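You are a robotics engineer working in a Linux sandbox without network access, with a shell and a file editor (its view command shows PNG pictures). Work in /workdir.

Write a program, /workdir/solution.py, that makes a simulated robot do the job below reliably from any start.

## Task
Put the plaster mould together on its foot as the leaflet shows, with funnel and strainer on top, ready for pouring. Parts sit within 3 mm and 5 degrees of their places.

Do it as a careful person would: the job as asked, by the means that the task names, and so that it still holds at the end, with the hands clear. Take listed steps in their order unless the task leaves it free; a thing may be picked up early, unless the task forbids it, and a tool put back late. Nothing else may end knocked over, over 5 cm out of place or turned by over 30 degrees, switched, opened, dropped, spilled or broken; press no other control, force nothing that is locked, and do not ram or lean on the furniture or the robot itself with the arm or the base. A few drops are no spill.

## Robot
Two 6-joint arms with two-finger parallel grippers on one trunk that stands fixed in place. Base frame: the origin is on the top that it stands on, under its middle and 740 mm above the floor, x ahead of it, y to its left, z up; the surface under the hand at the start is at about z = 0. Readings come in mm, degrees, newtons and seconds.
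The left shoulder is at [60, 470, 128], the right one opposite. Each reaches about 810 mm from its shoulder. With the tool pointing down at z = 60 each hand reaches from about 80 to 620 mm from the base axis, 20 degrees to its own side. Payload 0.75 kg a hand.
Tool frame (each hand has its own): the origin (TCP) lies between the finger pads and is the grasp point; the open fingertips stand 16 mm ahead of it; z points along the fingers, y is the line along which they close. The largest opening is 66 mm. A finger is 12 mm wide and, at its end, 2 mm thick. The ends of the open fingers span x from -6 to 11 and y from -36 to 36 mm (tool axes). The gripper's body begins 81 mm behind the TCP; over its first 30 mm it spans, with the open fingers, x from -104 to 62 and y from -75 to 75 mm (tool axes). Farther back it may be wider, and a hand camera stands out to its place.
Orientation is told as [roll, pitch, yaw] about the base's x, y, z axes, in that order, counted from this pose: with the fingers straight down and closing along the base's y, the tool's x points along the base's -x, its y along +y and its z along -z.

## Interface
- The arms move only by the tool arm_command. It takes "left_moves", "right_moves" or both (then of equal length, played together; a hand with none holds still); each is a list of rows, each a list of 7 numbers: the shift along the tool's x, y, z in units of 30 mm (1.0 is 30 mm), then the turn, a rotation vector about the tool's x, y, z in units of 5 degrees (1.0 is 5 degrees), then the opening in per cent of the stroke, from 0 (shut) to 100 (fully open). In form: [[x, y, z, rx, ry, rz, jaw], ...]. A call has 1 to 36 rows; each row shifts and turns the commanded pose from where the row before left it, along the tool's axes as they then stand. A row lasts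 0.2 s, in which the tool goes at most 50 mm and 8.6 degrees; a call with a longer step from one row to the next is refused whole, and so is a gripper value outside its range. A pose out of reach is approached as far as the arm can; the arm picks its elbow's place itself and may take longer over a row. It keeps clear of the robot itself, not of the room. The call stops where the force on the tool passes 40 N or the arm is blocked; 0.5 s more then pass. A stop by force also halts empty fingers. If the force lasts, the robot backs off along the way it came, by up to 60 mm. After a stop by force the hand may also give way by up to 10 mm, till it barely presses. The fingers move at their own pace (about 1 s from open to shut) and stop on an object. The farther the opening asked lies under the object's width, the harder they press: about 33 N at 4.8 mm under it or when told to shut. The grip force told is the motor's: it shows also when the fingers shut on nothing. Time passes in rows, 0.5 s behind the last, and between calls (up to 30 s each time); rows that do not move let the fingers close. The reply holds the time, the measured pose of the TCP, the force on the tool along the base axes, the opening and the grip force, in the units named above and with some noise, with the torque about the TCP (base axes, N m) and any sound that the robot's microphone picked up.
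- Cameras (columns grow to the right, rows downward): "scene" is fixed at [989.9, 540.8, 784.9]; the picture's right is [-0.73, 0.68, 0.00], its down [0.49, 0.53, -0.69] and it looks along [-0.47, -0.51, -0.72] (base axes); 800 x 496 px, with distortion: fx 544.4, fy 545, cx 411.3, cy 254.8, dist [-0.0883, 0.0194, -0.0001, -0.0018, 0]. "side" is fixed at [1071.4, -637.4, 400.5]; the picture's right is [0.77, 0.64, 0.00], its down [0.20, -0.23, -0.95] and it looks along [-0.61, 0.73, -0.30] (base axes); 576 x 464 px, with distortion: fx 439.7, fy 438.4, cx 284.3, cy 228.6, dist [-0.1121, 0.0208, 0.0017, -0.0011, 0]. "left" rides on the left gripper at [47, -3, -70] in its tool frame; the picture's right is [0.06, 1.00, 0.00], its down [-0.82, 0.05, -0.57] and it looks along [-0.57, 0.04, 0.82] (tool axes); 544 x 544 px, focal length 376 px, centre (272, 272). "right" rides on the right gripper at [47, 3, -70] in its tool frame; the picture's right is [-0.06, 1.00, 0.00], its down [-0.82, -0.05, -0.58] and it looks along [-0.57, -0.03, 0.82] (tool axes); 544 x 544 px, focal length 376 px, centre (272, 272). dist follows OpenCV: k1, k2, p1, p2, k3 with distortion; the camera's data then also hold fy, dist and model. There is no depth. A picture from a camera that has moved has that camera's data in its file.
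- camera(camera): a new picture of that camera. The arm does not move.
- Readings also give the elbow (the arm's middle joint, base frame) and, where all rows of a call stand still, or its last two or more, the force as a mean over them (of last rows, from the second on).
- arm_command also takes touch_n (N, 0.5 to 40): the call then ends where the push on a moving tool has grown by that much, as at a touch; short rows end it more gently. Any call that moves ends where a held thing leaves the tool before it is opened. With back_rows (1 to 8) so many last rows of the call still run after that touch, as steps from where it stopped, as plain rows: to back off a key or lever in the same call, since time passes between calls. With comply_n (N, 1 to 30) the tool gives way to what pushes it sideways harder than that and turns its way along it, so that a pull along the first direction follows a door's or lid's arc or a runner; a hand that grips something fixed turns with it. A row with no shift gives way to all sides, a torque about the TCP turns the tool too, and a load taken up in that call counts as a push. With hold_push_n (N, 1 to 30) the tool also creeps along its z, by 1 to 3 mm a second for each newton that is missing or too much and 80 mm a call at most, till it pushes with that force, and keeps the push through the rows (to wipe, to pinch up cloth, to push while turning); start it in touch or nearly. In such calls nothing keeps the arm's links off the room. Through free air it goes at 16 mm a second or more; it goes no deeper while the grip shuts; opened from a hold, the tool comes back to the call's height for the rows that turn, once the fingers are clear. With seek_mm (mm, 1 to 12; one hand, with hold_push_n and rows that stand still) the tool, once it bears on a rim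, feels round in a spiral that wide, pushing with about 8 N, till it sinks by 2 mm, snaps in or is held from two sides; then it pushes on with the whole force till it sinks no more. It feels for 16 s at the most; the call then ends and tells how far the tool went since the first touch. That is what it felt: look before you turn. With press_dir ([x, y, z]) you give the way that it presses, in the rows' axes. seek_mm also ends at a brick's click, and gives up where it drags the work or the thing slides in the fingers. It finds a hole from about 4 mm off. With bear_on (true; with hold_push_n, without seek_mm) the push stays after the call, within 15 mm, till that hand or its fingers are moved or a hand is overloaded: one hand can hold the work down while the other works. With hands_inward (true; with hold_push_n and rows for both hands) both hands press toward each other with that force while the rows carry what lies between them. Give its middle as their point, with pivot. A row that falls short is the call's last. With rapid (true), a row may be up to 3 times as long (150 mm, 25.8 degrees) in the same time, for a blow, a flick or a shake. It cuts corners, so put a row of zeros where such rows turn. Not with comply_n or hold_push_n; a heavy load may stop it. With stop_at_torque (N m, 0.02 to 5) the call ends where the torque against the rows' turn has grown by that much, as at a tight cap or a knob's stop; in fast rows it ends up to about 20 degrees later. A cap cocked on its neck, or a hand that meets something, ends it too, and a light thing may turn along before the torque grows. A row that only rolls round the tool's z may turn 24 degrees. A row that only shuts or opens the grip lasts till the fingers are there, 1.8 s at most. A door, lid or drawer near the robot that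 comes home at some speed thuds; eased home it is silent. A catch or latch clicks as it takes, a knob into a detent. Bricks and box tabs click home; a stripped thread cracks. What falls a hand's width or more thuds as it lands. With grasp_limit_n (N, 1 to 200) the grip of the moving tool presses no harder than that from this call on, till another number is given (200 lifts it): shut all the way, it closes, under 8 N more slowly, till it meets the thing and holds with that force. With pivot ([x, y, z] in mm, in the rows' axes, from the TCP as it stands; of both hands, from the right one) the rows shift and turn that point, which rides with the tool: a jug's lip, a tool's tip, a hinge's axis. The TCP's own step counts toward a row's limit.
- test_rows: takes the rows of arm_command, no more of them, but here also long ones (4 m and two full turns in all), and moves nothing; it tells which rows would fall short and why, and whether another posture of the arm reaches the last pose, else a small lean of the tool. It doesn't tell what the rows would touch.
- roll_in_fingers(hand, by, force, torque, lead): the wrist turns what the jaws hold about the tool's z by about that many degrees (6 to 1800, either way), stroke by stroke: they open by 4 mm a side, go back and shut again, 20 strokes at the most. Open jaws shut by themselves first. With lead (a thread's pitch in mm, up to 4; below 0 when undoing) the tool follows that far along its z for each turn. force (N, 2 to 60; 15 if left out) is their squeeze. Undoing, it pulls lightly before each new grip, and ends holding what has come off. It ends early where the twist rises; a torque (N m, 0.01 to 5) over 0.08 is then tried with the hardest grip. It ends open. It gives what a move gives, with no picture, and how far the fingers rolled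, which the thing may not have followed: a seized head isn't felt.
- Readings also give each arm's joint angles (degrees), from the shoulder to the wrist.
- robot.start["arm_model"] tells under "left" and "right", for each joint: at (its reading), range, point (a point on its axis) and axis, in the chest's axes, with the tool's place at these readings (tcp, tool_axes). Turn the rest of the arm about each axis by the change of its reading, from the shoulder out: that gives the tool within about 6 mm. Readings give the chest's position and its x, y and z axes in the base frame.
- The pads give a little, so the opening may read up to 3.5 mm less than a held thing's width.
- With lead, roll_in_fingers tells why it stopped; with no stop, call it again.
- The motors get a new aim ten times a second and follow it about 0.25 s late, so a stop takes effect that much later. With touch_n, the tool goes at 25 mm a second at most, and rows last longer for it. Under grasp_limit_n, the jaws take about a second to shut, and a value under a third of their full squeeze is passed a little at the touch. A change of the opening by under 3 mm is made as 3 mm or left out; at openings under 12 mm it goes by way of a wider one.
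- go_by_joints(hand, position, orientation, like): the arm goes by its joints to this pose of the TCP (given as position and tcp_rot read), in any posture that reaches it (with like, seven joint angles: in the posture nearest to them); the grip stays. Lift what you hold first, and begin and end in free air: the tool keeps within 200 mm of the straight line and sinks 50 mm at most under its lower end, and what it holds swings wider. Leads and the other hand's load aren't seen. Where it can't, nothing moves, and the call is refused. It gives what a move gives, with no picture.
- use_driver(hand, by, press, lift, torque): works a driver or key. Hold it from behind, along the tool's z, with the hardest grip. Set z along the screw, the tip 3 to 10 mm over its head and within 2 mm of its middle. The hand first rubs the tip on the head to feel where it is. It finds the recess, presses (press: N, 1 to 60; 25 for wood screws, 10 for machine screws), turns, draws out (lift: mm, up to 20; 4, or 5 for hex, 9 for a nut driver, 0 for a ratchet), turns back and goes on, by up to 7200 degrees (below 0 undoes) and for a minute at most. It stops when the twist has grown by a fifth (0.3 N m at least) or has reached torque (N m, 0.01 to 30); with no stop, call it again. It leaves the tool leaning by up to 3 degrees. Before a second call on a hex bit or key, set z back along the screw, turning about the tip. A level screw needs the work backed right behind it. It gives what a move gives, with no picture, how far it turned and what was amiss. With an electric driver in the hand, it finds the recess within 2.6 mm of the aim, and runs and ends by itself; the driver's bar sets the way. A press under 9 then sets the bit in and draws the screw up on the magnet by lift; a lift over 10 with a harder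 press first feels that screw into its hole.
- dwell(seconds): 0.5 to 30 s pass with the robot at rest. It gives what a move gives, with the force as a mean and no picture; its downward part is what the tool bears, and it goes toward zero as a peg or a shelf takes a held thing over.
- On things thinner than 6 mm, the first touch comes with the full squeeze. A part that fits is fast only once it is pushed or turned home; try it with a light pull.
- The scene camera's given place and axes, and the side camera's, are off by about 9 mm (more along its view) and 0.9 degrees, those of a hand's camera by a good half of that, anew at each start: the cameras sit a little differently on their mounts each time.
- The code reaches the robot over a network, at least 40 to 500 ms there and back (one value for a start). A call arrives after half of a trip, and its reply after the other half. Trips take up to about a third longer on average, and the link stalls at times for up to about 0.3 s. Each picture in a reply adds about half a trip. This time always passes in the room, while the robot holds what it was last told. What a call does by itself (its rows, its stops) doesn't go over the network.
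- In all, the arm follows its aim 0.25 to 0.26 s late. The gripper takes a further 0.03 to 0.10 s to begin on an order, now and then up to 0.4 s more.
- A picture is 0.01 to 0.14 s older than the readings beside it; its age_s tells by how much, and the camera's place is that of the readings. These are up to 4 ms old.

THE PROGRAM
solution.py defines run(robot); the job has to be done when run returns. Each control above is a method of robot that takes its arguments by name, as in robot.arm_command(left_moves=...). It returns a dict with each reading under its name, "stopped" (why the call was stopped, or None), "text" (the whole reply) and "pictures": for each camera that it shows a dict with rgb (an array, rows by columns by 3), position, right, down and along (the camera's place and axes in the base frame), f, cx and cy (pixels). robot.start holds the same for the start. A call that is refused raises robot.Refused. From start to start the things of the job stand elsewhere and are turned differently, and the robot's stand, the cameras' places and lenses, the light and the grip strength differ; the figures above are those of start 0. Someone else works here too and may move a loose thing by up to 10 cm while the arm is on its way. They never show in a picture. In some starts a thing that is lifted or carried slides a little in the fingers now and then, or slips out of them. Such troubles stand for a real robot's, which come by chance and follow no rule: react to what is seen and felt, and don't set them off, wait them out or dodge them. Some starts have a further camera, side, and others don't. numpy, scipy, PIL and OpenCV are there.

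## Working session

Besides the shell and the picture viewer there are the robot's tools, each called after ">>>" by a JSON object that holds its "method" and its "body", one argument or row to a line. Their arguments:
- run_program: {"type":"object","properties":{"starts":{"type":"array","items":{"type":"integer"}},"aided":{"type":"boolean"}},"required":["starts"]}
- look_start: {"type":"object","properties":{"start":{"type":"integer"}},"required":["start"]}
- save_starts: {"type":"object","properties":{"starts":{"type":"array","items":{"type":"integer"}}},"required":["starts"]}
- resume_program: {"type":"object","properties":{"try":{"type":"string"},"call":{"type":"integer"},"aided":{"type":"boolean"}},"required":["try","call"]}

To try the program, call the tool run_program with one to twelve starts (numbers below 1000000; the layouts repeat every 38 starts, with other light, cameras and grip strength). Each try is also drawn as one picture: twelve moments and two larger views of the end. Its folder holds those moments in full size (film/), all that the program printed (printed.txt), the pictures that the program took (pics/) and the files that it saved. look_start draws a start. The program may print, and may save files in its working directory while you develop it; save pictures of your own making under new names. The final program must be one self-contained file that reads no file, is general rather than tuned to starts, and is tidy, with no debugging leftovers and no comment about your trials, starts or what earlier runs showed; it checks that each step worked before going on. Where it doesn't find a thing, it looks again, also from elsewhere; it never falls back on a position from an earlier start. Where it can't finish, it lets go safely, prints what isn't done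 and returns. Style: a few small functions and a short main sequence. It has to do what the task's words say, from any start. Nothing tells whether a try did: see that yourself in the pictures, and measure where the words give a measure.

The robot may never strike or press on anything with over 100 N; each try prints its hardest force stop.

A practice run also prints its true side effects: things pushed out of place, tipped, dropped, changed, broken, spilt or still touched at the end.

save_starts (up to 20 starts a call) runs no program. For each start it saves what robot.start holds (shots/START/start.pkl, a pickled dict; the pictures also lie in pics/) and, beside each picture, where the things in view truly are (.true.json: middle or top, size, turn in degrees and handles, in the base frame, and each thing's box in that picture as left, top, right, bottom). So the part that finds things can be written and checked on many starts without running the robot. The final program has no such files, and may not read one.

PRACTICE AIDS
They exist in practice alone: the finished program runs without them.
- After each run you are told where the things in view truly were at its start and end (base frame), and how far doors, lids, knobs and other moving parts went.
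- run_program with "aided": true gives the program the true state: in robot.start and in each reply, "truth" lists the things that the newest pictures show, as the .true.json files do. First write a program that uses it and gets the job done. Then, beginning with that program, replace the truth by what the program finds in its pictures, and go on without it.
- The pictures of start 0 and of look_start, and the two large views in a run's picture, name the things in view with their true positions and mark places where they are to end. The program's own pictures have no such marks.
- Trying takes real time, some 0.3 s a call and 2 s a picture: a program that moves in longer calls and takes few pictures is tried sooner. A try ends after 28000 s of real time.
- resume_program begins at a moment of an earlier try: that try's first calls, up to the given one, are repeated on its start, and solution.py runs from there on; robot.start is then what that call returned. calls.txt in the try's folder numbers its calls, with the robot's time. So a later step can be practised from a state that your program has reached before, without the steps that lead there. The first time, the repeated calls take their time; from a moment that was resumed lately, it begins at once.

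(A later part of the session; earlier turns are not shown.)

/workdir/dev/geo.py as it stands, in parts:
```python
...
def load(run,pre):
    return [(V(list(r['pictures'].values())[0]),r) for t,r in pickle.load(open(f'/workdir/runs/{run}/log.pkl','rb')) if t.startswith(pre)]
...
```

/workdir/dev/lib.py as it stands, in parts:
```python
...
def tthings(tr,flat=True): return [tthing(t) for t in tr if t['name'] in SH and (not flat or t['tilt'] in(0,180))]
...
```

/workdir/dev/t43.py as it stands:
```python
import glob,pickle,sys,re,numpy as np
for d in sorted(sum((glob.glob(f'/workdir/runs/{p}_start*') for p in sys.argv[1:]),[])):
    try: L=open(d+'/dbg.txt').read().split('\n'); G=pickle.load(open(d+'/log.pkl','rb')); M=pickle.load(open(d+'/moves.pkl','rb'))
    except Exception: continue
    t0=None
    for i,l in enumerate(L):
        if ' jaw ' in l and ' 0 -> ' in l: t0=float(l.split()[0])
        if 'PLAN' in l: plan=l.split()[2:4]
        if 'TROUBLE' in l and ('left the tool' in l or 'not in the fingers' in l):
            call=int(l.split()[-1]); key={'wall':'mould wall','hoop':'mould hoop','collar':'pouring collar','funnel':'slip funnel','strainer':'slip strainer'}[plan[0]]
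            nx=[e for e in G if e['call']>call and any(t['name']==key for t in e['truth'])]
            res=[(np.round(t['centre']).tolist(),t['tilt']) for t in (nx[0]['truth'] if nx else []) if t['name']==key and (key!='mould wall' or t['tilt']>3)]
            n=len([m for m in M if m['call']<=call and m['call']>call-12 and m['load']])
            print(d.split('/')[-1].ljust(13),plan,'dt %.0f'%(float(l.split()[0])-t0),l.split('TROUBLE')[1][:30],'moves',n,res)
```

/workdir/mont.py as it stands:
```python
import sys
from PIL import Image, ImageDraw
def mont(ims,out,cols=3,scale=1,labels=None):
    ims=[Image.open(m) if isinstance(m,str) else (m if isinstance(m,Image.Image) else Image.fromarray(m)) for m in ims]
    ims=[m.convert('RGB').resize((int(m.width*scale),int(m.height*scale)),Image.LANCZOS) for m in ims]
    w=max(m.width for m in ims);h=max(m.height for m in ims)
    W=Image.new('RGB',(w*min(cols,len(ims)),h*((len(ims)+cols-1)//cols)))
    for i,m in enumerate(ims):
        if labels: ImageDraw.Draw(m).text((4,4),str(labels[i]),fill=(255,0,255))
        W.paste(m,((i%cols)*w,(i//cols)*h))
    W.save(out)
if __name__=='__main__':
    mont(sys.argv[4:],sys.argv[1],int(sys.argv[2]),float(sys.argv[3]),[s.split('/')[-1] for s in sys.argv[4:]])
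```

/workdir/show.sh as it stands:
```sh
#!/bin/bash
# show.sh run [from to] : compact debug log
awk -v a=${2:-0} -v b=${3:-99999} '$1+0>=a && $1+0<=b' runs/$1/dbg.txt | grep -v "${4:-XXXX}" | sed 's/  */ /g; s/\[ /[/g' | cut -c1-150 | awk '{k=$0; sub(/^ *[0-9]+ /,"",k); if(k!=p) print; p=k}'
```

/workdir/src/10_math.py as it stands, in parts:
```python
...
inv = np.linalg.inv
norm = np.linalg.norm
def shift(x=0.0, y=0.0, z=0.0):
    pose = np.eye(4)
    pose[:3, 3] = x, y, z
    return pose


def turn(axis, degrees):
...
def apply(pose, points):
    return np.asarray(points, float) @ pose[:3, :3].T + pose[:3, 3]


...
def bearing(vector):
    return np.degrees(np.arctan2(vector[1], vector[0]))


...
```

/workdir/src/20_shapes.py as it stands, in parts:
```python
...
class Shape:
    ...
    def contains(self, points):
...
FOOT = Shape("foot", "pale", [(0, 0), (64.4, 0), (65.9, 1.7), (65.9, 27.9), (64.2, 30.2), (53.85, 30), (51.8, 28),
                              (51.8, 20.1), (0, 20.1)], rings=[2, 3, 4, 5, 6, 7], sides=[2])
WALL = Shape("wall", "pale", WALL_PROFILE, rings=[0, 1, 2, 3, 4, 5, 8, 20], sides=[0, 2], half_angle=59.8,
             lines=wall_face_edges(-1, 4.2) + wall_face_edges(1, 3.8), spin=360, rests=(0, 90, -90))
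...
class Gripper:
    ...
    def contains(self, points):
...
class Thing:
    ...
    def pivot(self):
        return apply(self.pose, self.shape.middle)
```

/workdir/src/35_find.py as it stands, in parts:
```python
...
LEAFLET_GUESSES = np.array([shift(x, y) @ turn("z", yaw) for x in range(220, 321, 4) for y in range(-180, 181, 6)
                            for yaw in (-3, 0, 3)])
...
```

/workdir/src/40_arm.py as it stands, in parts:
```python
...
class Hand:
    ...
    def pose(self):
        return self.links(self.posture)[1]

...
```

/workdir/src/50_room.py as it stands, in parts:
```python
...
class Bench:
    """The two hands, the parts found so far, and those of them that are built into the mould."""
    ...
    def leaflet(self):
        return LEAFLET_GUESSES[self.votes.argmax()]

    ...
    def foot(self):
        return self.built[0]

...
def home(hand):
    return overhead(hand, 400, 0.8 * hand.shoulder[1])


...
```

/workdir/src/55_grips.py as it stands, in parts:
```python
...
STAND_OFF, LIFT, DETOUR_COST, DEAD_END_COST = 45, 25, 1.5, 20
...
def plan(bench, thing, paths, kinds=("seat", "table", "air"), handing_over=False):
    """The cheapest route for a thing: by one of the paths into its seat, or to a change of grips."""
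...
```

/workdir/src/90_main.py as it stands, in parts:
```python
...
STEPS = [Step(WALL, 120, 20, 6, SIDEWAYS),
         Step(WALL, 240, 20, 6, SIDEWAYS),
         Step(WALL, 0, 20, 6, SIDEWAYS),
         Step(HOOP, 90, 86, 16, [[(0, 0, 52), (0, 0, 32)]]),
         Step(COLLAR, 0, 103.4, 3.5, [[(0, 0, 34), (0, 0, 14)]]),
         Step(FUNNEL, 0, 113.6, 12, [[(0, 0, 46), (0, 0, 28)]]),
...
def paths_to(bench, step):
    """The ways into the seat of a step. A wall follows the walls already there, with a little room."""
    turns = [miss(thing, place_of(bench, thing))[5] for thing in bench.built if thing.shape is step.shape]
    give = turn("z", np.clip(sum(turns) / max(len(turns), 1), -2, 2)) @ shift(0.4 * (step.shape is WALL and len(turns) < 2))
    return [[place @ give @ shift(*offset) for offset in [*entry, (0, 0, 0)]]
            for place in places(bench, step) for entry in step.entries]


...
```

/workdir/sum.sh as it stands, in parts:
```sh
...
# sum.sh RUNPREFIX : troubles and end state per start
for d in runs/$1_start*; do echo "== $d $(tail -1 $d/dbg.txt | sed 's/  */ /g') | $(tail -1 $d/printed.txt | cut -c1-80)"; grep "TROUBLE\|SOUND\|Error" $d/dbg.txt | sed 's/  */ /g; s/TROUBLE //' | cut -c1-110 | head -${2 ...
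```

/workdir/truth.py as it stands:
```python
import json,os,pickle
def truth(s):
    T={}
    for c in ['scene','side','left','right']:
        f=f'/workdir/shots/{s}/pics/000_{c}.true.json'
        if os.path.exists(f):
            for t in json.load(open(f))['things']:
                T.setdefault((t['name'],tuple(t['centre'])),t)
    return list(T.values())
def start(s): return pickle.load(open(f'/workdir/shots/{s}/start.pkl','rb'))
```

>>> {"method": "run_program", "body": {
  "starts": [133,140,141,142,143,144,145,146],
  "aided": true
}}

```text
start 133: the program ran to its end; ended at 965 s after 374 calls; force stops 0; side effects: none; picture: runs/030_start133/film.png
truly, at the start (base frame, mm): mould foot middle [473.0, -13.0, 15.0], turned 91.0 degrees; mould wall middle [576.0, -484.0, 20.0], turned 24.0 degrees; mould wall middle [497.0, -249.0, 55.0], turned -170.0 degrees; mould wall middle [394.0, -347.0, 55.0], turned 50.0 degrees; mould hoop middle [619.0, 355.0, 19.0], turned 82.0 degrees; pouring collar middle [510.0, 350.0, 25.0], turned 90.0 degrees; slip funnel middle [460.0, 225.0, 42.0], turned 180.0 degrees; slip strainer middle [404.0, 365.0, 21.0], turned 93.0 degrees; mould leaflet middle [169.0, 16.0, 133.0], turned 92.0 degrees; mould fittings board middle [495.0, 280.0, 5.0], turned 90.0 degrees; mould wall board middle [495.0, -300.0, 5.0], turned 90.0 degrees
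truly, at the end (base frame, mm): mould foot middle [473.0, -11.0, 15.0], turned 92.0 degrees; mould wall middle [502.0, -10.0, 65.0], turned -60.0 degrees; mould wall middle [459.0, 14.0, 65.0], turned 59.0 degrees; mould wall middle [461.0, -36.0, 65.0], turned 179.0 degrees; mould hoop middle [473.0, -11.0, 95.0], turned 89.0 degrees; pouring collar middle [475.0, -12.0, 119.0], turned 89.0 degrees; slip funnel middle [476.0, -12.0, 146.0], turned 86.0 degrees; slip strainer middle [474.0, 15.0, 178.0], turned 90.0 degrees; mould wall board middle [495.0, -300.0, 5.0], turned 90.0 degrees; mould fittings board middle [495.0, 280.0, 5.0], turned 90.0 degrees
Trouble: the wall is not where it was
Trouble: injected: the held thing left the tool
Trouble: injected: the held thing left the tool
The mould is ready for pouring.

start 140: the program ran to its end; ended at 886 s after 373 calls; force stops 0; side effects: none; picture: runs/030_start140/film.png
truly, at the start (base frame, mm): mould foot middle [470.0, 90.0, 15.0], turned 90.0 degrees; mould wall middle [569.0, -300.0, 55.0], turned -94.0 degrees; mould wall middle [497.0, -149.0, 55.0], turned -170.0 degrees; mould wall middle [394.0, -247.0, 55.0], turned 50.0 degrees; mould hoop middle [590.0, 345.0, 19.0], turned 100.0 degrees; pouring collar middle [510.0, 450.0, 25.0], turned 90.0 degrees; slip funnel middle [460.0, 325.0, 42.0], turned 180.0 degrees; slip strainer middle [301.0, 432.0, 13.0], turned -86.0 degrees; mould leaflet middle [160.0, 112.0, 133.0], turned 89.0 degrees; mould fittings board middle [495.0, 380.0, 5.0], turned 90.0 degrees; mould wall board middle [495.0, -200.0, 5.0], turned 90.0 degrees
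truly, at the end (base frame, mm): mould foot middle [470.0, 90.0, 15.0], turned 90.0 degrees; mould wall middle [498.0, 90.0, 65.0], turned -61.0 degrees; mould wall middle [455.0, 114.0, 65.0], turned 58.0 degrees; mould wall middle [456.0, 64.0, 65.0], turned 178.0 degrees; mould hoop middle [470.0, 89.0, 95.0], turned 88.0 degrees; pouring collar middle [470.0, 89.0, 119.0], turned 105.0 degrees; slip funnel middle [470.0, 88.0, 146.0], turned 87.0 degrees; slip strainer middle [471.0, 115.0, 178.0], turned 89.0 degrees; mould fittings board middle [495.0, 380.0, 5.0], turned 90.0 degrees; mould wall board middle [495.0, -200.0, 5.0], turned 90.0 degrees; mould leaflet middle [160.0, 112.0, 133.0], turned 89.0 degrees
Trouble: injected: the held thing left the tool
Trouble: the funnel is not where it was
Trouble: injected: the held thing left the tool
The mould is ready for pouring.

start 141: the program ran to its end; ended at 1089 s after 369 calls; force stops 0; side effects: none; picture: runs/030_start141/film.png
truly, at the start (base frame, mm): mould foot middle [470.0, -10.0, 15.0], turned 90.0 degrees; mould wall middle [563.0, -413.0, 55.0], turned -165.0 degrees; mould wall middle [497.0, -249.0, 55.0], turned -170.0 degrees; mould wall middle [394.0, -347.0, 55.0], turned 50.0 degrees; mould hoop middle [590.0, 245.0, 19.0], turned 100.0 degrees; pouring collar middle [510.0, 350.0, 25.0], turned 90.0 degrees; slip funnel middle [460.0, 225.0, 42.0], turned 180.0 degrees; slip strainer middle [342.0, 355.0, 21.0], turned 93.0 degrees; mould leaflet middle [160.0, 3.0, 133.0], turned 89.0 degrees; mould wall board middle [495.0, -300.0, 5.0], turned 90.0 degrees; mould fittings board middle [495.0, 280.0, 5.0], turned 90.0 degrees
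truly, at the end (base frame, mm): mould foot middle [470.0, -10.0, 15.0], turned 90.0 degrees; mould wall middle [499.0, -8.0, 65.0], turned -60.0 degrees; mould wall middle [455.0, 15.0, 65.0], turned 60.0 degrees; mould wall middle [457.0, -35.0, 65.0], turned 179.0 degrees; mould hoop middle [471.0, -9.0, 95.0], turned 89.0 degrees; pouring collar middle [471.0, -10.0, 119.0], turned 89.0 degrees; slip funnel middle [288.0, 140.0, 49.0], turned -69.0 degrees; slip strainer middle [342.0, 355.0, 21.0], turned 93.0 degrees; mould wall board middle [495.0, -300.0, 5.0], turned 90.0 degrees; mould fittings board middle [495.0, 280.0, 5.0], turned 90.0 degrees
Trouble: injected: the held thing left the tool
Trouble: injected: the held thing left the tool
Trouble: no funnel is to be found
Trouble: no funnel is to be found
Not in place: funnel, strainer

start 142: the program ran to its end; ended at 892 s after 413 calls; force stops 0; side effects: none; picture: runs/030_start142/film.png
truly, at the start (base frame, mm): mould foot middle [472.0, -13.0, 15.0], turned 91.0 degrees; mould wall middle [522.0, -387.0, 55.0], turned 50.0 degrees; mould wall middle [497.0, -249.0, 55.0], turned -170.0 degrees; mould wall middle [394.0, -347.0, 55.0], turned 50.0 degrees; mould hoop middle [590.0, 245.0, 19.0], turned 100.0 degrees; pouring collar middle [510.0, 350.0, 25.0], turned 90.0 degrees; slip funnel middle [460.0, 225.0, 42.0], turned 180.0 degrees; slip strainer middle [325.0, 350.0, 19.0], turned 75.0 degrees; mould leaflet middle [172.0, -3.0, 133.0], turned 93.0 degrees; mould fittings board middle [495.0, 280.0, 5.0], turned 90.0 degrees; mould wall board middle [495.0, -300.0, 5.0], turned 90.0 degrees
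truly, at the end (base frame, mm): mould foot middle [472.0, -13.0, 15.0], turned 90.0 degrees; mould wall middle [501.0, -10.0, 65.0], turned -59.0 degrees; mould wall middle [456.0, 12.0, 65.0], turned 60.0 degrees; mould wall middle [460.0, -39.0, 65.0], turned -180.0 degrees; mould hoop middle [472.0, -13.0, 95.0], turned 89.0 degrees; pouring collar middle [472.0, -13.0, 119.0], turned 96.0 degrees; slip funnel middle [471.0, -12.0, 146.0], turned 94.0 degrees; slip strainer middle [472.0, 13.0, 178.0], turned 90.0 degrees; mould wall board middle [495.0, -301.0, 5.0], turned 90.0 degrees; mould fittings board middle [495.0, 280.0, 5.0], turned 90.0 degrees
Trouble: stopped in row 5 (right hand): the held thing left the tool
Trouble: stopped in row 6 (right hand): the held thing left the tool
Trouble: stopped in row 5 (right hand): the held thing left the tool
Trouble: stopped in row 5 (right hand): the held thing left the tool
Trouble: stopped in row 5 (left hand): the held thing left the tool
Trouble: injected: the held thing left the tool
Trouble: stopped in row 1 (left hand): the held thing left the tool
The mould is ready for pouring.

start 143: the program ran to its end; ended at 938 s after 384 calls; force stops 0; side effects: none; picture: runs/030_start143/film.png
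truly, at the start (base frame, mm): mould foot middle [470.0, -10.0, 15.0], turned 90.0 degrees; mould wall middle [614.0, -414.0, 55.0], turned -170.0 degrees; mould wall middle [497.0, -249.0, 55.0], turned -170.0 degrees; mould wall middle [394.0, -347.0, 55.0], turned 50.0 degrees; mould hoop middle [590.0, 245.0, 19.0], turned 100.0 degrees; pouring collar middle [510.0, 350.0, 25.0], turned 90.0 degrees; slip funnel middle [460.0, 225.0, 42.0], turned 180.0 degrees; slip strainer middle [346.0, 417.0, 17.0], turned 107.0 degrees; mould leaflet middle [190.0, -10.0, 133.0], turned 90.0 degrees; mould fittings board middle [495.0, 280.0, 5.0], turned 90.0 degrees; mould wall board middle [495.0, -300.0, 5.0], turned 90.0 degrees
truly, at the end (base frame, mm): mould foot middle [470.0, -10.0, 15.0], turned 90.0 degrees; mould wall middle [499.0, -10.0, 65.0], turned -62.0 degrees; mould wall middle [456.0, 14.0, 65.0], turned 59.0 degrees; mould wall middle [457.0, -35.0, 65.0], turned 178.0 degrees; mould hoop middle [470.0, -10.0, 95.0], turned 88.0 degrees; pouring collar middle [471.0, -11.0, 119.0], turned 122.0 degrees; slip funnel middle [472.0, -10.0, 146.0], turned 11.0 degrees; slip strainer middle [472.0, 15.0, 178.0], turned 89.0 degrees; mould wall board middle [495.0, -300.0, 5.0], turned 90.0 degrees; mould fittings board middle [495.0, 280.0, 5.0], turned 90.0 degrees
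Trouble: stopped in row 1 (right hand): the held thing left the tool
Trouble: the wall is not where it was
Trouble: the wall is not where it was
Trouble: stopped in row 5 (left hand): the held thing left the tool
Trouble: injected: the held thing left the tool
Trouble: the strainer does not lie as it seemed
Trouble: stopped in row 6 (left hand): the held thing left the tool
The mould is ready for pouring.

start 144: the program ran to its end; ended at 848 s after 326 calls; force stops 0; side effects: none; picture: runs/030_start144/film.png
truly, at the start (base frame, mm): mould foot middle [470.0, 40.0, 15.0], turned 90.0 degrees; mould wall middle [557.0, -359.0, 55.0], turned 19.0 degrees; mould wall middle [497.0, -199.0, 55.0], turned -170.0 degrees; mould wall middle [394.0, -297.0, 55.0], turned 50.0 degrees; mould hoop middle [590.0, 295.0, 19.0], turned 100.0 degrees; pouring collar middle [510.0, 400.0, 25.0], turned 90.0 degrees; slip funnel middle [460.0, 275.0, 42.0], turned 180.0 degrees; slip strainer middle [368.0, 436.0, 21.0], turned -70.0 degrees; mould leaflet middle [188.0, 45.0, 133.0], turned 90.0 degrees; mould fittings board middle [495.0, 330.0, 5.0], turned 90.0 degrees; mould wall board middle [495.0, -250.0, 5.0], turned 90.0 degrees
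truly, at the end (base frame, mm): mould foot middle [470.0, 40.0, 15.0], turned 90.0 degrees; mould wall middle [499.0, 42.0, 65.0], turned -61.0 degrees; mould wall middle [454.0, 64.0, 65.0], turned 59.0 degrees; mould wall middle [457.0, 15.0, 65.0], turned 180.0 degrees; mould hoop middle [470.0, 41.0, 95.0], turned 89.0 degrees; pouring collar middle [471.0, 41.0, 119.0], turned 95.0 degrees; slip funnel middle [470.0, 42.0, 146.0], turned 61.0 degrees; slip strainer middle [470.0, 66.0, 178.0], turned 90.0 degrees; mould fittings board middle [495.0, 330.0, 5.0], turned 90.0 degrees; mould wall board middle [495.0, -250.0, 5.0], turned 90.0 degrees
Trouble: injected: the held thing left the tool
Trouble: injected: the held thing left the tool
The mould is ready for pouring.

start 145: the program ran to its end; ended at 789 s after 292 calls; force stops 0; side effects: none; picture: runs/030_start145/film.png
truly, at the start (base frame, mm): mould foot middle [470.0, -10.0, 15.0], turned 90.0 degrees; mould wall middle [568.0, -483.0, 20.0], turned 1.0 degrees; mould wall middle [497.0, -249.0, 55.0], turned -170.0 degrees; mould wall middle [394.0, -347.0, 55.0], turned 50.0 degrees; mould hoop middle [590.0, 245.0, 19.0], turned 100.0 degrees; pouring collar middle [510.0, 350.0, 25.0], turned 90.0 degrees; slip funnel middle [460.0, 225.0, 42.0], turned 180.0 degrees; slip strainer middle [314.0, 394.0, 16.0], turned 71.0 degrees; mould leaflet middle [190.0, -10.0, 133.0], turned 90.0 degrees; mould fittings board middle [495.0, 280.0, 5.0], turned 90.0 degrees; mould wall board middle [495.0, -300.0, 5.0], turned 90.0 degrees
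truly, at the end (base frame, mm): mould foot middle [470.0, -10.0, 15.0], turned 90.0 degrees; mould wall middle [430.0, -128.0, 21.0], turned -111.0 degrees; mould wall middle [454.0, 14.0, 65.0], turned 60.0 degrees; mould wall middle [457.0, -36.0, 65.0], turned 179.0 degrees; mould hoop middle [590.0, 245.0, 19.0], turned 100.0 degrees; pouring collar middle [510.0, 350.0, 25.0], turned 90.0 degrees; slip funnel middle [460.0, 225.0, 42.0], turned 180.0 degrees; slip strainer middle [314.0, 394.0, 16.0], turned 71.0 degrees; mould wall board middle [495.0, -302.0, 5.0], turned 90.0 degrees; mould fittings board middle [495.0, 280.0, 5.0], turned 90.0 degrees
Trouble: injected: the held thing left the tool
Trouble: stopped in row 6 (right hand): the held thing left the tool
Trouble: no grip takes the wall to its place
Trouble: the wall is not where it was
Trouble: no grip takes the wall to its place
Trouble: the wall is not where it was
Trouble: no grip takes the wall to its place
Trouble: no grip takes the wall to its place
Trouble: no grip takes the wall to its place
Trouble: no grip takes the wall to its place
Trouble: no grip takes the wall to its place
Trouble: no grip takes the wall to its place
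Trouble: the wall is not where it was
Trouble: no grip takes the wall to its place
Trouble: no grip takes the wall to its place
Trouble: no grip takes the wall to its place
Trouble: no grip takes the wall to its place
Trouble: no grip takes the wall to its place
Trouble: no grip takes the wall to its place
Trouble: no grip takes the wall to its place
Trouble: no grip takes the wall to its place
Trouble: the wall is not where it was
Trouble: no grip takes the wall to its place
Trouble: no grip takes the wall to its place
Trouble: no grip takes the wall to its place
Trouble: no grip takes the wall to its place
Trouble: no grip takes the wall to its place
Trouble: no grip takes the wall to its place
Trouble: no grip takes the wall to its place
Trouble: no grip takes the wall to its place
Not in place: wall, hoop, collar, funnel, strainer

start 146: the program ran to its end; ended at 1189 s after 415 calls; force stops 0; side effects: none; picture: runs/030_start146/film.png
truly, at the start (base frame, mm): mould foot middle [470.0, -10.0, 15.0], turned 90.0 degrees; mould wall middle [567.0, -404.0, 55.0], turned 109.0 degrees; mould wall middle [497.0, -249.0, 55.0], turned -170.0 degrees; mould wall middle [394.0, -347.0, 55.0], turned 50.0 degrees; mould hoop middle [590.0, 245.0, 19.0], turned 100.0 degrees; pouring collar middle [510.0, 350.0, 25.0], turned 90.0 degrees; slip funnel middle [460.0, 225.0, 42.0], turned 180.0 degrees; slip strainer middle [343.0, 344.0, 21.0], turned 77.0 degrees; mould leaflet middle [174.0, -8.0, 133.0], turned 91.0 degrees; mould fittings board middle [495.0, 280.0, 5.0], turned 90.0 degrees; mould wall board middle [495.0, -300.0, 5.0], turned 90.0 degrees
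truly, at the end (base frame, mm): mould foot middle [470.0, -10.0, 15.0], turned 90.0 degrees; mould wall middle [499.0, -9.0, 65.0], turned -60.0 degrees; mould wall middle [455.0, 13.0, 65.0], turned 59.0 degrees; mould wall middle [457.0, -36.0, 65.0], turned 179.0 degrees; mould hoop middle [471.0, -11.0, 95.0], turned 89.0 degrees; pouring collar middle [471.0, -10.0, 119.0], turned 90.0 degrees; slip funnel middle [471.0, -10.0, 146.0], turned 15.0 degrees; slip strainer middle [343.0, 344.0, 21.0], turned 77.0 degrees; mould wall board middle [495.0, -300.0, 5.0], turned 90.0 degrees; mould fittings board middle [495.0, 280.0, 5.0], turned 90.0 degrees
Trouble: stopped in row 20 (right hand): the held thing left the tool
Trouble: stopped in row 24 (right hand): the held thing left the tool
Trouble: injected: the held thing left the tool
Trouble: injected: the held thing left the tool
Trouble: no funnel is to be found
Trouble: no funnel is to be found
Not in place: funnel, strainer
```

```bash
cd /workdir; for s in 133 140 141 142 143 144 145 146; do echo "== $s"; grep "INJECT\|SOUND" runs/030_start$s/dbg.txt | sed 's/  */ /g; s/np.str_//g' | cut -c1-150; done; python dev/t43.py 030 | cut -c1-150; python - <<'E'
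import pickle
for s in (141,146):
    L=pickle.load(open(f'/workdir/runs/030_start{s}/log.pkl','rb')); last=None
    for e in L:
        t=[(x['centre'],x['tilt']) for x in e['truth'] if x['name']=='slip funnel']
        if t and t!=last: print(s,e['n'],e['call'],t); last=t
E
```

```text
== 133
 85 INJECT plan [('wall'), ('funnel')]
 190 INJECT drop wall [ 481.9 -155.5 73.8] yaw -172.3 tilt 9.0
 761 SOUND heard: thud
 769 INJECT drop funnel [359.1 141.9 232.5] yaw 28.5 tilt 69.8
== 140
 64 INJECT plan [('wall'), ('strainer')]
 68 INJECT drop wall [ 516.4 -107.3 76.1] yaw -125.5 tilt 8.2
 723 INJECT drop strainer [376.8 232.4 52.8] yaw -118.2 tilt 3.6
== 141
 69 INJECT plan [('funnel'), ('hoop')]
 246 SOUND heard: thud
 249 INJECT drop hoop [565.4 133.8 154.5] yaw 95.4 tilt 8.6
 462 SOUND heard: thud
 465 INJECT drop funnel [463. 144. 216.2] yaw -24.4 tilt 85.4
== 142
 61 INJECT plan [('funnel'), ('collar')]
 641 INJECT drop collar [462.1 -10.4 113.6] yaw 0.3 tilt 0.5
== 143
 83 INJECT plan [('strainer'), ('funnel')]
 749 INJECT drop strainer [350.1 377.6 49.4] yaw 107.9 tilt 12.8
== 144
 100 INJECT plan [('hoop'), ('wall')]
 235 INJECT drop wall [389.7 -48.6 12. ] yaw 165.0 tilt 0.3
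 522 INJECT drop hoop [595.7 284.8 74.5] yaw 99.1 tilt 4.3
== 145
 93 INJECT plan [('collar'), ('wall')]
 193 INJECT drop wall [430.3 -36.7 44.9] yaw -119.3 tilt 0.9
== 146
 76 INJECT plan [('collar'), ('funnel')]
 512 INJECT drop collar [470.7 -16.3 111.6] yaw -0.1 tilt 0.4
 615 INJECT drop funnel [469.1 -15.1 145. ] yaw 15.2 tilt 0.4
030_start133  ['wall', 'seat'] dt 8  injected: the held thing left moves 1 [([576.0, -484.0, 20.0], 89), ([420.0, -123.0, 21.0], 90)]
030_start133  ['funnel', 'seat'] dt 13  injected: the held thing left moves 0 [([320.0, 126.0, 27.0], 59)]
030_start140  ['wall', 'table'] dt 6  injected: the held thing left moves 1 []
030_start140  ['strainer', 'table'] dt 6  injected: the held thing left moves 1 [([376.0, 242.0, 16.0], 16)]
030_start141  ['hoop', 'seat'] dt 12  injected: the held thing left moves 1 [([588.0, 201.0, 19.0], 0)]
030_start141  ['funnel', 'seat'] dt 8  injected: the held thing left moves 0 [([288.0, 140.0, 49.0], 147)]
030_start142  ['wall', 'seat'] dt 2  stopped in row 5 (right hand) moves 0 []
030_start142  ['wall', 'seat'] dt 3  stopped in row 6 (right hand) moves 1 []
030_start142  ['wall', 'table'] dt 3  stopped in row 5 (right hand) moves 0 []
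030_start142  ['wall', 'seat'] dt 4  stopped in row 5 (right hand) moves 1 [([322.0, -146.0, 21.0], 90)]
030_start142  ['collar', 'seat'] dt 3  stopped in row 5 (left hand): moves 0 [([510.0, 348.0, 25.0], 0)]
030_start142  ['collar', 'seat'] dt 15  injected: the held thing left moves 3 [([468.0, -11.0, 156.0], 1)]
030_start142  ['strainer', 'seat'] dt 3  stopped in row 1 (left hand): moves 1 [([313.0, 362.0, 16.0], 12)]
030_start143  ['wall', 'seat'] dt 4  stopped in row 1 (right hand) moves 1 [([596.0, -480.0, 21.0], 90)]
030_start143  ['collar', 'seat'] dt 2  stopped in row 5 (left hand): moves 0 [([509.0, 351.0, 25.0], 0)]
030_start143  ['strainer', 'seat'] dt 8  injected: the held thing left moves 1 [([348.0, 435.0, 13.0], 12)]
030_start143  ['strainer', 'seat'] dt 5  stopped in row 6 (left hand): moves 1 [([350.0, 458.0, 11.0], 7)]
030_start144  ['wall', 'table'] dt 17  injected: the held thing left moves 2 []
030_start144  ['hoop', 'seat'] dt 19  injected: the held thing left moves 1 [([591.0, 297.0, 19.0], 0)]
030_start145  ['wall', 'seat'] dt 19  injected: the held thing left moves 2 [([568.0, -483.0, 20.0], 89), ([366.0, -117.0, 21.0], 90)]
030_start145  ['wall', 'seat'] dt 6  stopped in row 6 (right hand) moves 1 [([430.0, -128.0, 21.0], 90)]
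030_start146  ['wall', 'seat'] dt 15  stopped in row 20 (right hand moves 1 [([355.0, 53.0, 21.0], 90)]
030_start146  ['wall', 'table'] dt 8  stopped in row 24 (right hand moves 1 [([598.0, -249.0, 30.0], 89)]
030_start146  ['collar', 'seat'] dt 16  injected: the held thing left moves 3 [([472.0, -10.0, 138.0], 1)]
030_start146  ['funnel', 'seat'] dt 25  injected: the held thing left moves 1 [([471.0, -10.0, 146.0], 0)]
141 1 3 [([460.0, 225.0, 42.0], 180)]
141 71 192 [([459.0, 224.0, 67.0], 180)]
141 72 197 [([463.0, 128.0, 162.0], 90)]
141 73 199 [([463.0, 128.0, 161.0], 90)]
141 75 205 [([463.0, 129.0, 162.0], 89)]
141 76 216 [([288.0, 140.0, 49.0], 147)]
146 1 3 [([460.0, 225.0, 42.0], 180)]
146 89 240 [([460.0, 225.0, 66.0], 180)]
146 90 245 [([461.0, 128.0, 158.0], 90)]
146 92 249 [([461.0, 128.0, 157.0], 90)]
146 94 257 [([461.0, 128.0, 159.0], 90)]
146 95 261 [([466.0, -9.0, 193.0], 1)]
146 97 269 [([471.0, -10.0, 146.0], 0)]
```

```bash
cd /workdir && ./show.sh 030_start145 190 420 "jaw\|built\|foot\|hoop\|collar\|strainer\|funnel" | cut -c1-140 | head -40; ls runs/030_start145/*survey.jpg | sed -n '7,9p'; ls runs/030_start141/*survey.jpg | sed -n '6,9p'
```

```text
 190 locate 24 left [-0. -0.3 0.7 1.9 1.5 1.7 -1.7 -9.2 0.4] [0.8, 0.85]
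 190 sight 25 wall 0.80 moved [2.4 -2.2 0. -0.1 -0.3 0.6] est-true [0.3 -0.1 -0.4] yaw 0.7 truetilt 1
 190 at [-52. -29.2 44.6] yaw -119.3 tilt 0.9 w 32.2 trim [0. 0.3 -0.9 -0.1 0.7 -0.2]
 193 INJECT drop wall [430.3 -36.7 44.9] yaw -119.3 tilt 0.9
 193 TROUBLE injected: the held thing left the tool call 66
 207 wall [561.7 -436.8 -10.5] yaw 141.1 tilt 89.5 0.89 est-true [-1.2 5.1 -2.1] yaw 80.1 truetilt 89
 207 wall [396.8 -94.4 50.8] yaw -76.5 tilt 89.8 0.67 est-true [-0. 0.3 1.8] yaw 100.5 truetilt 90
 207 PLAN wall air right cost 5.15 grip az 60 lean 72 goal [400. 156.3 160. ] yaw 150.0 tilt 0.0 call 72
 222 sight 27 wall 0.71 moved [-1.2 0.1 -2. 0.3 0.2 0.3] est-true [-1.2 0.4 -0.2] yaw 73.8 truetilt 90
 227 sight 28 wall 0.69 moved [0.2 -0. 0.1 0.1 -0.1 -0.1] est-true [-1. 0.4 -0.1] yaw 82.4 truetilt 90
 230 sight 29 wall 0.74 moved [-0. 0.5 -0.3 0.1 -0.1 -0.1] est-true [-1. 0.9 -0.4] yaw 108.0 truetilt 90
 236 sight 30 wall 0.45 moved [0. 0. 0. -0. -0. -0.] est-true [0.8 5.7 0.4] yaw 118.0 truetilt 89
 236 sight 30 wall 0.35 moved [0. 0. 0. -0. -0. -0.] est-true [0.8 5.7 0.4] yaw 118.0 truetilt 89
 236 PLAN wall air right cost 3.50 grip az 60 lean 72 goal [400. 156.3 160. ] yaw 150.0 tilt 0.0 call 83
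 271 PLAN wall seat left cost 1.23 grip az 0 lean 30 goal [463.7 -14. 20. ] yaw -119.5 tilt 0.0 call 88
 277 sight 31 wall 0.76 moved [-0.7 -1.8 3.5 2.3 -1. -2.6] est-true [-0.3 0.3 -0.4] yaw 0.3 truetilt 2
 280 sight 32 wall 0.72 moved [0.2 0.1 -0.1 0. 0. -0.1] est-true [-0.2 0.4 -0.5] yaw 0.2 truetilt 2
 284 sight 33 wall 0.73 moved [0.2 0.2 -0.7 -0. -0. -0. ] est-true [0. 0.6 -0.2] yaw 0.2 truetilt 2
 293 sight 34 wall 0.66 moved [-2.4 -4.4 2.6 2.2 -1.3 1.8] est-true [-0.9 -1.7 -0.1] yaw 4.6 truetilt 2
 293 PLAN wall seat left cost 0.00 grip az 0 lean 30 goal [463.7 -14. 20. ] yaw -119.5 tilt 0.0 call 99
 342 locate 35 right [0.3 -0.3 0.5 -0.7 1.1 1. -0.7 -1.3 -0.1] [0.79, 0.81]
 342 sight 36 wall 0.66 moved [-4.3 9.4 -8. 1.5 -1.3 -0.4] est-true [-2.8 8. -3.2] yaw 4.1 truetilt 2
 342 at [-58.3 -17.4 36.1] yaw -119.9 tilt 2.3 w 30.8 trim [0.1 -0.5 0.7 -0.2 -0.3 0.1]
 349 sight 37 wall 0.77 moved [1.9 -7.8 6.7 -2. -0.8 -3.4] est-true [0.2 0.4 -0.3] yaw 1.4 truetilt 2
 349 at [-5.6 -18.1 39.3] yaw -122.6 tilt 1.5 w 30.8 trim [0.1 -0.8 0.4 -0.2 -0.3 -0. ]
 352 sight 38 wall 0.78 moved [0.6 0.7 0.1 0.2 -0.1 -0.1] est-true [0.1 0.8 0.2] yaw 0.3 truetilt 0
 352 at [-9.4 -10.8 41.4] yaw -119.7 tilt 0.2 w 30.8 trim [0.1 -0.8 0.4 -0.2 -0.3 -0. ]
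 356 sight 39 wall 0.81 moved [0.2 -0.3 0. -0.1 -0.1 0.1] est-true [-0.2 0.8 0.3] yaw 0.6 truetilt 0
 356 at [-1. -0.8 35.4] yaw -119.4 tilt 0.3 w 30.8 trim [0. -1.1 0.7 -0.1 -0.5 -0.1]
 360 sight 40 wall 0.84 moved [0.2 -0.7 0.1 -0.6 -0. -0.7] est-true [0.2 -0.4 0.4] yaw 0.6 truetilt 0
 360 at [-0. -1.7 20.3] yaw -120.4 tilt 0.4 w 30.8 trim [0. -1.1 0.7 -0.1 -0.5 -0.1]
 366 PLAN wall table right cost 9.03 grip az 4 lean 31 goal [350.4 -120. 0. ] yaw 0.0 tilt 0.0 call 123
 379 sight 43 wall 0.92 moved [2.5 -4.4 1.8 -0.1 1. -0.6] est-true [1.4 0.7 -0.2] yaw -4.9 truetilt 89
 385 sight 44 wall 0.91 moved [0.1 0. 0.3 0.1 -0. -0. ] est-true [1.5 0.7 0.1] yaw -7.2 truetilt 89
 388 sight 45 wall 0.92 moved [-0.3 0.4 0.3 0.1 0. -0.2] est-true [2.2 0.1 0.4] yaw -13.9 truetilt 89
 394 sight 46 wall 0.84 moved [0.1 0.1 4.9 4.3 0.1 -0.4] est-true [1.6 -0.2 0.7] yaw 14.1 truetilt 63
 394 PLAN wall table right cost 3.50 grip az 4 lean 31 goal [350.4 -120. 0. ] yaw 0.0 tilt 0.0 call 135
runs/030_start145/d026_survey.jpg
runs/030_start145/d053_survey.jpg
runs/030_start145/d054_survey.jpg
runs/030_start141/d076_survey.jpg
runs/030_start141/d077_survey.jpg
runs/030_start141/d078_survey.jpg
runs/030_start141/d079_survey.jpg
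```

```bash
cd /workdir && ./show.sh 030_start145 394 520 "jaw\|built\|foot\|hoop\|collar\|strainer\|funnel" | cut -c1-140 | head -32; python mont.py v/m.png 2 0.62 runs/030_start145/d054_survey.jpg runs/030_start141/d077_survey.jpg
```

```text
 394 sight 46 wall 0.84 moved [0.1 0.1 4.9 4.3 0.1 -0.4] est-true [1.6 -0.2 0.7] yaw 14.1 truetilt 63
 394 PLAN wall table right cost 3.50 grip az 4 lean 31 goal [350.4 -120. 0. ] yaw 0.0 tilt 0.0 call 135
 421 sight 47 wall 0.86 moved [-2.3 0.9 -6.4 1.6 4.3 -0.1] est-true [2. 0.2 0.4] yaw 0.5 truetilt 4
 439 PLAN wall seat right cost 1.93 grip az -15 lean 36 goal [463.9 -13.7 20. ] yaw 0.3 tilt 0.0 call 148
 442 sight 48 wall 0.74 moved [-0.6 -0.4 -0. -0.3 0.2 0.1] est-true [1.7 -0.2 0.7] yaw 0.0 truetilt 0
 447 sight 49 wall 0.74 moved [0.1 0. -0.3 -0. -0.1 -0. ] est-true [1.8 -0.2 0.4] yaw 0.0 truetilt 0
 453 sight 50 wall 0.77 moved [-0.3 -0. 0.1 0. -0. 0.1] est-true [1.5 -0.2 0.5] yaw 0.1 truetilt 0
 457 sight 51 wall 0.76 moved [0. -0. -0.1 0. 0. 0. ] est-true [1.5 -0.3 0.5] yaw 0.1 truetilt 0
 462 sight 52 wall 0.77 moved [0.4 -0.2 0.4 0.2 0.3 2.1] est-true [1.2 0.5 0.8] yaw 0.4 truetilt 1
 462 PLAN wall seat right cost 0.00 grip az -15 lean 36 goal [463.9 -13.7 20. ] yaw 0.3 tilt 0.0 call 163
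 462 STOPPED arm_command stopped in row 6 (right hand): the held thing left the tool; the commanded pose is now the measured one
 466 TROUBLE stopped in row 6 (right hand): the held thing left the tool call 164
 489 wall [381.5 -117.3 50.1] yaw -57.1 tilt 89.7 0.71 est-true [0.3 -0.3 1.2] yaw -6.1 truetilt 90
 489 PLAN none wall [381.5 -117.3 50.1] yaw -57.1 tilt 89.7
 489 TROUBLE no grip takes the wall to its place call 172
 499 wall [381.5 -117.5 1.5] yaw -122.6 tilt 89.9 0.73 est-true [-1. -3.6 8.6] yaw -71.6 truetilt 90
 499 PLAN wall shove right cost 2.43 grip az 0 lean 75 goal [364.5 -68.5 1.5] yaw -159.5 tilt 89.9 call 176
 507 sight 55 wall 0.36 moved [0. 0. -0. -0. 0. 0.] est-true [-1. -3.6 8.6] yaw -71.6 truetilt 90
 507 TROUBLE the wall is not where it was call 178
 517 wall [381.4 -117.5 50.8] yaw -41.4 tilt 89.6 0.74 est-true [0.3 -0.4 1.9] yaw 9.6 truetilt 90
 517 PLAN none wall [381.4 -117.5 50.8] yaw -41.4 tilt 89.6
 517 TROUBLE no grip takes the wall to its place call 182
```

View /workdir/v/m.png

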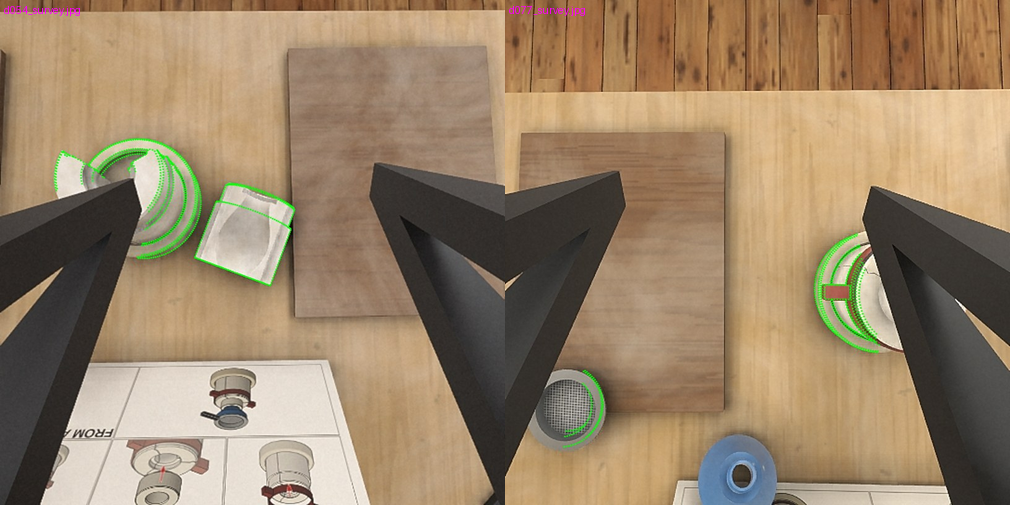

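```bash
cd /workdir/dev && cat > cover.py <<'E'
from lib import *
class Rb: pass
def scene(seed):
    g=np.random.default_rng(seed); s=int(g.choice([0,1,3,27,28,29,32,33,5,7]))
    rb=Rb();rb.start=start(s);b=Bench(rb);TR=truth(s);T=tthings(TR,True);b.things=T
    b.built=[t for t in T if t.shape is FOOT];b.foot.pose=shift(*b.foot.pose[:3,3]);b.middle=m=b.foot.pose[1,3]
    l=[t for t in TR if 'leaflet' in t['name']][0]; b.votes=-norm(LEAFLET_GUESSES[:,:2,3]-(l['centre'][0]+96.5,l['centre'][1]),axis=1)-abs(LEAFLET_GUESSES[:,1,0])
    onb=lambda x,y,e=0:(abs(x-495)<120+e)&(abs(abs(y-m)-290)<160+e)
    b.boards={(x,y,0) for x in range(340,661,10) for y in range(-560,561,10) if onb(x,y)}
    for h in b.hands:
        p=home(h);h.reading=dict(h.reading);h.reading[h.side+'_position']=p[:3,3];h.reading[h.side+'_tcp_rot']=Rotation.from_matrix(p[:3,:3]*[-1,1,-1]).as_euler('xyz',degrees=True)
    W=sorted([t for t in T if t.shape is WALL],key=lambda t:norm(t.pivot-b.foot.pivot)); k=int(g.integers(3))
    for t,st in zip(W[:k],STEPS): t.pose=paths_to(b,st)[0][-1];t.step=st;b.built.append(t)
    w=W[k]; up=g.random()<0.6
    while True:
        x,y=(g.uniform(310,600),m+g.uniform(-200,100)) if g.random()<0.6 else (g.uniform(300,630),m+g.uniform(-500,-130))
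        P=shift(x,y)@turn('z',g.uniform(0,360))@WALL.rests[1 if up else 2]; H=apply(P,WALL.skin); low=H[H[:,2]<2.5]
        if onb(*low[:,:2].T).mean()>0.8: P=shift(z=10)@P; H=apply(P,WALL.skin)
        if (onb(*H[:,:2].T)&(H[:,2]<9.5)).any() or H[:,0].min()<b.leaflet[0,3]: continue
        if any(t is not w and t.shape.contains(apply(inv(t.pose),H)).any() for t in T): continue
        break
    w.pose=P
    def spots():
        O=np.vstack([apply(t.pose,t.shape.hull)[::5,:2] for t in T])
        b.spots={(x,y,0) for x in range(340,661,20) for y in range(-560,561,20) if not onb(x,y,47) and x>b.leaflet[0,3]+55-100*(abs(y-m)>290) and norm(O-(x,y),axis=1).min()>47}
    spots(); return b,w,STEPS[k],up,k,spots,g,onb
def solve(seed):
    b,w,st,up,k,spots,g,onb=scene(seed); P=paths_to(b,st); out=[]; p0=w.pivot.round(),round(bearing(w.pose[:3,2]))
    for n in range(4):
        r=plan(b,w,P)
        if not r.hand: out.append('none'); break
        out.append('%s %s %.1f'%(r.kind,r.hand.side[0],r.cost))
        if r.kind!='shove': break
        new=shift(*g.normal(0,4,2))@r.path[20]; H=apply(new,WALL.skin)
        if (onb(*H[:,:2].T)&(H[:,2]<8)).mean()>0.1 or any(t is not w and t.shape.contains(apply(inv(t.pose),H)).mean()>0.02 for t in b.things): out.append('BUMP')
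        if H[:,2].min()>8 and onb(*H[H[:,2]<12.5][:,:2].T).mean()<0.4: new=shift(z=-10)@new
        w.pose=new; spots()
    ok=out[-1].split()[0] in('seat','table','air') and r.cost<DEAD_END_COST
    return seed,ok,up,k,b.middle,p0,out
if __name__=='__main__':
    from multiprocessing import Pool
    seeds=range(int(sys.argv[1]),int(sys.argv[2])) if len(sys.argv)==3 else list(map(int,sys.argv[2:]))
    R=Pool(2).map(solve,seeds,1)
    for r in R:
        if not r[1] or 'BUMP' in r[-1] or len(sys.argv)!=3: print(r[0],'ok' if r[1] else 'FAIL','up' if r[2] else 'down','built',r[3],'m',r[4],r[5][0]-(470,r[4],0),r[5][1],r[6])
    for up in (True,False): print('up' if up else 'down',sum(r[1] for r in R if r[2]==up),'/',sum(r[2]==up for r in R),'shoved',sum('shove' in r[6][0] for r in R if r[2]==up))
E
export OMP_NUM_THREADS=1 OPENBLAS_NUM_THREADS=1; time python cover.py 0 120 | cut -c1-170
```

```text
5 FAIL down built 2 m -10.0 [-147. -185.   21.] 180 ['shove r 12.9', 'shove r 13.4', 'shove r 13.2', 'none']
15 FAIL down built 2 m -10.0 [-147.  -29.   21.] -127 ['none']
21 FAIL down built 2 m -10.0 [-127.   87.   21.] 63 ['shove l 16.2', 'shove l 10.3', 'shove l 7.0', 'shove r 6.6']
23 FAIL down built 2 m 40.0 [-127.   -4.   21.] 127 ['none']
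37 FAIL down built 2 m 90.0 [  61. -409.   31.] -133 ['table r 27.0']
40 FAIL down built 2 m -10.0 [-128.   -9.   21.] -165 ['shove r 24.7', 'shove l 15.1', 'shove r 17.4', 'shove r 23.5']
41 FAIL down built 2 m -10.0 [123.  78.  21.] -159 ['none']
47 FAIL down built 2 m 40.0 [-130.   90.   21.] -65 ['shove l 11.8', 'shove l 5.3', 'shove r 4.9', 'shove l 14.2']
53 FAIL down built 0 m -10.0 [ 111. -169.   31.] 60 ['shove r 13.6', 'none']
66 FAIL down built 2 m -10.0 [-133.    0.   21.] 157 ['shove l 23.0', 'shove l 14.0', 'shove r 21.4', 'shove l 13.3']
70 FAIL down built 1 m -10.0 [-142.  -63.   21.] 5 ['shove r 17.6', 'shove r 17.6', 'shove l 14.5', 'none']
82 FAIL down built 2 m -10.0 [124. -77.  21.] 158 ['none']
89 FAIL down built 1 m -10.0 [115.  68.  21.] -90 ['none']
90 FAIL down built 1 m -10.0 [103. -77.  21.] 133 ['none']
91 FAIL down built 0 m -10.0 [ 99. -80.  21.] 27 ['shove r 24.7', 'none']
95 FAIL down built 1 m -13.0 [110.  38.  21.] 99 ['none']
96 FAIL down built 2 m -10.0 [119.  73.  21.] -96 ['none']
97 FAIL up built 2 m 90.0 [-146.  -95.   21.] -113 ['none']
103 FAIL up built 0 m -10.0 [  44. -427.   31.] 13 ['none']
108 FAIL down built 2 m 40.0 [ 99. -68.  21.] 43 ['none']
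113 FAIL up built 0 m -58.0 [  80. -424.   31.] 33 ['none']
114 FAIL up built 2 m 90.0 [129.  48.  21.] 29 ['none']
116 ok down built 0 m -58.0 [-108.   86.   21.] 158 ['shove l 18.8', 'BUMP', 'shove l 25.1', 'BUMP', 'shove l 21.9', 'BUMP', 'table l 8.5']
119 FAIL down built 2 m -13.0 [119. -41.  21.] -149 ['none']
up 66 / 70 shoved 0
down 31 / 50 shoved 26
real	0m54.385s
user	1m45.800s
sys	0m0.343s
```

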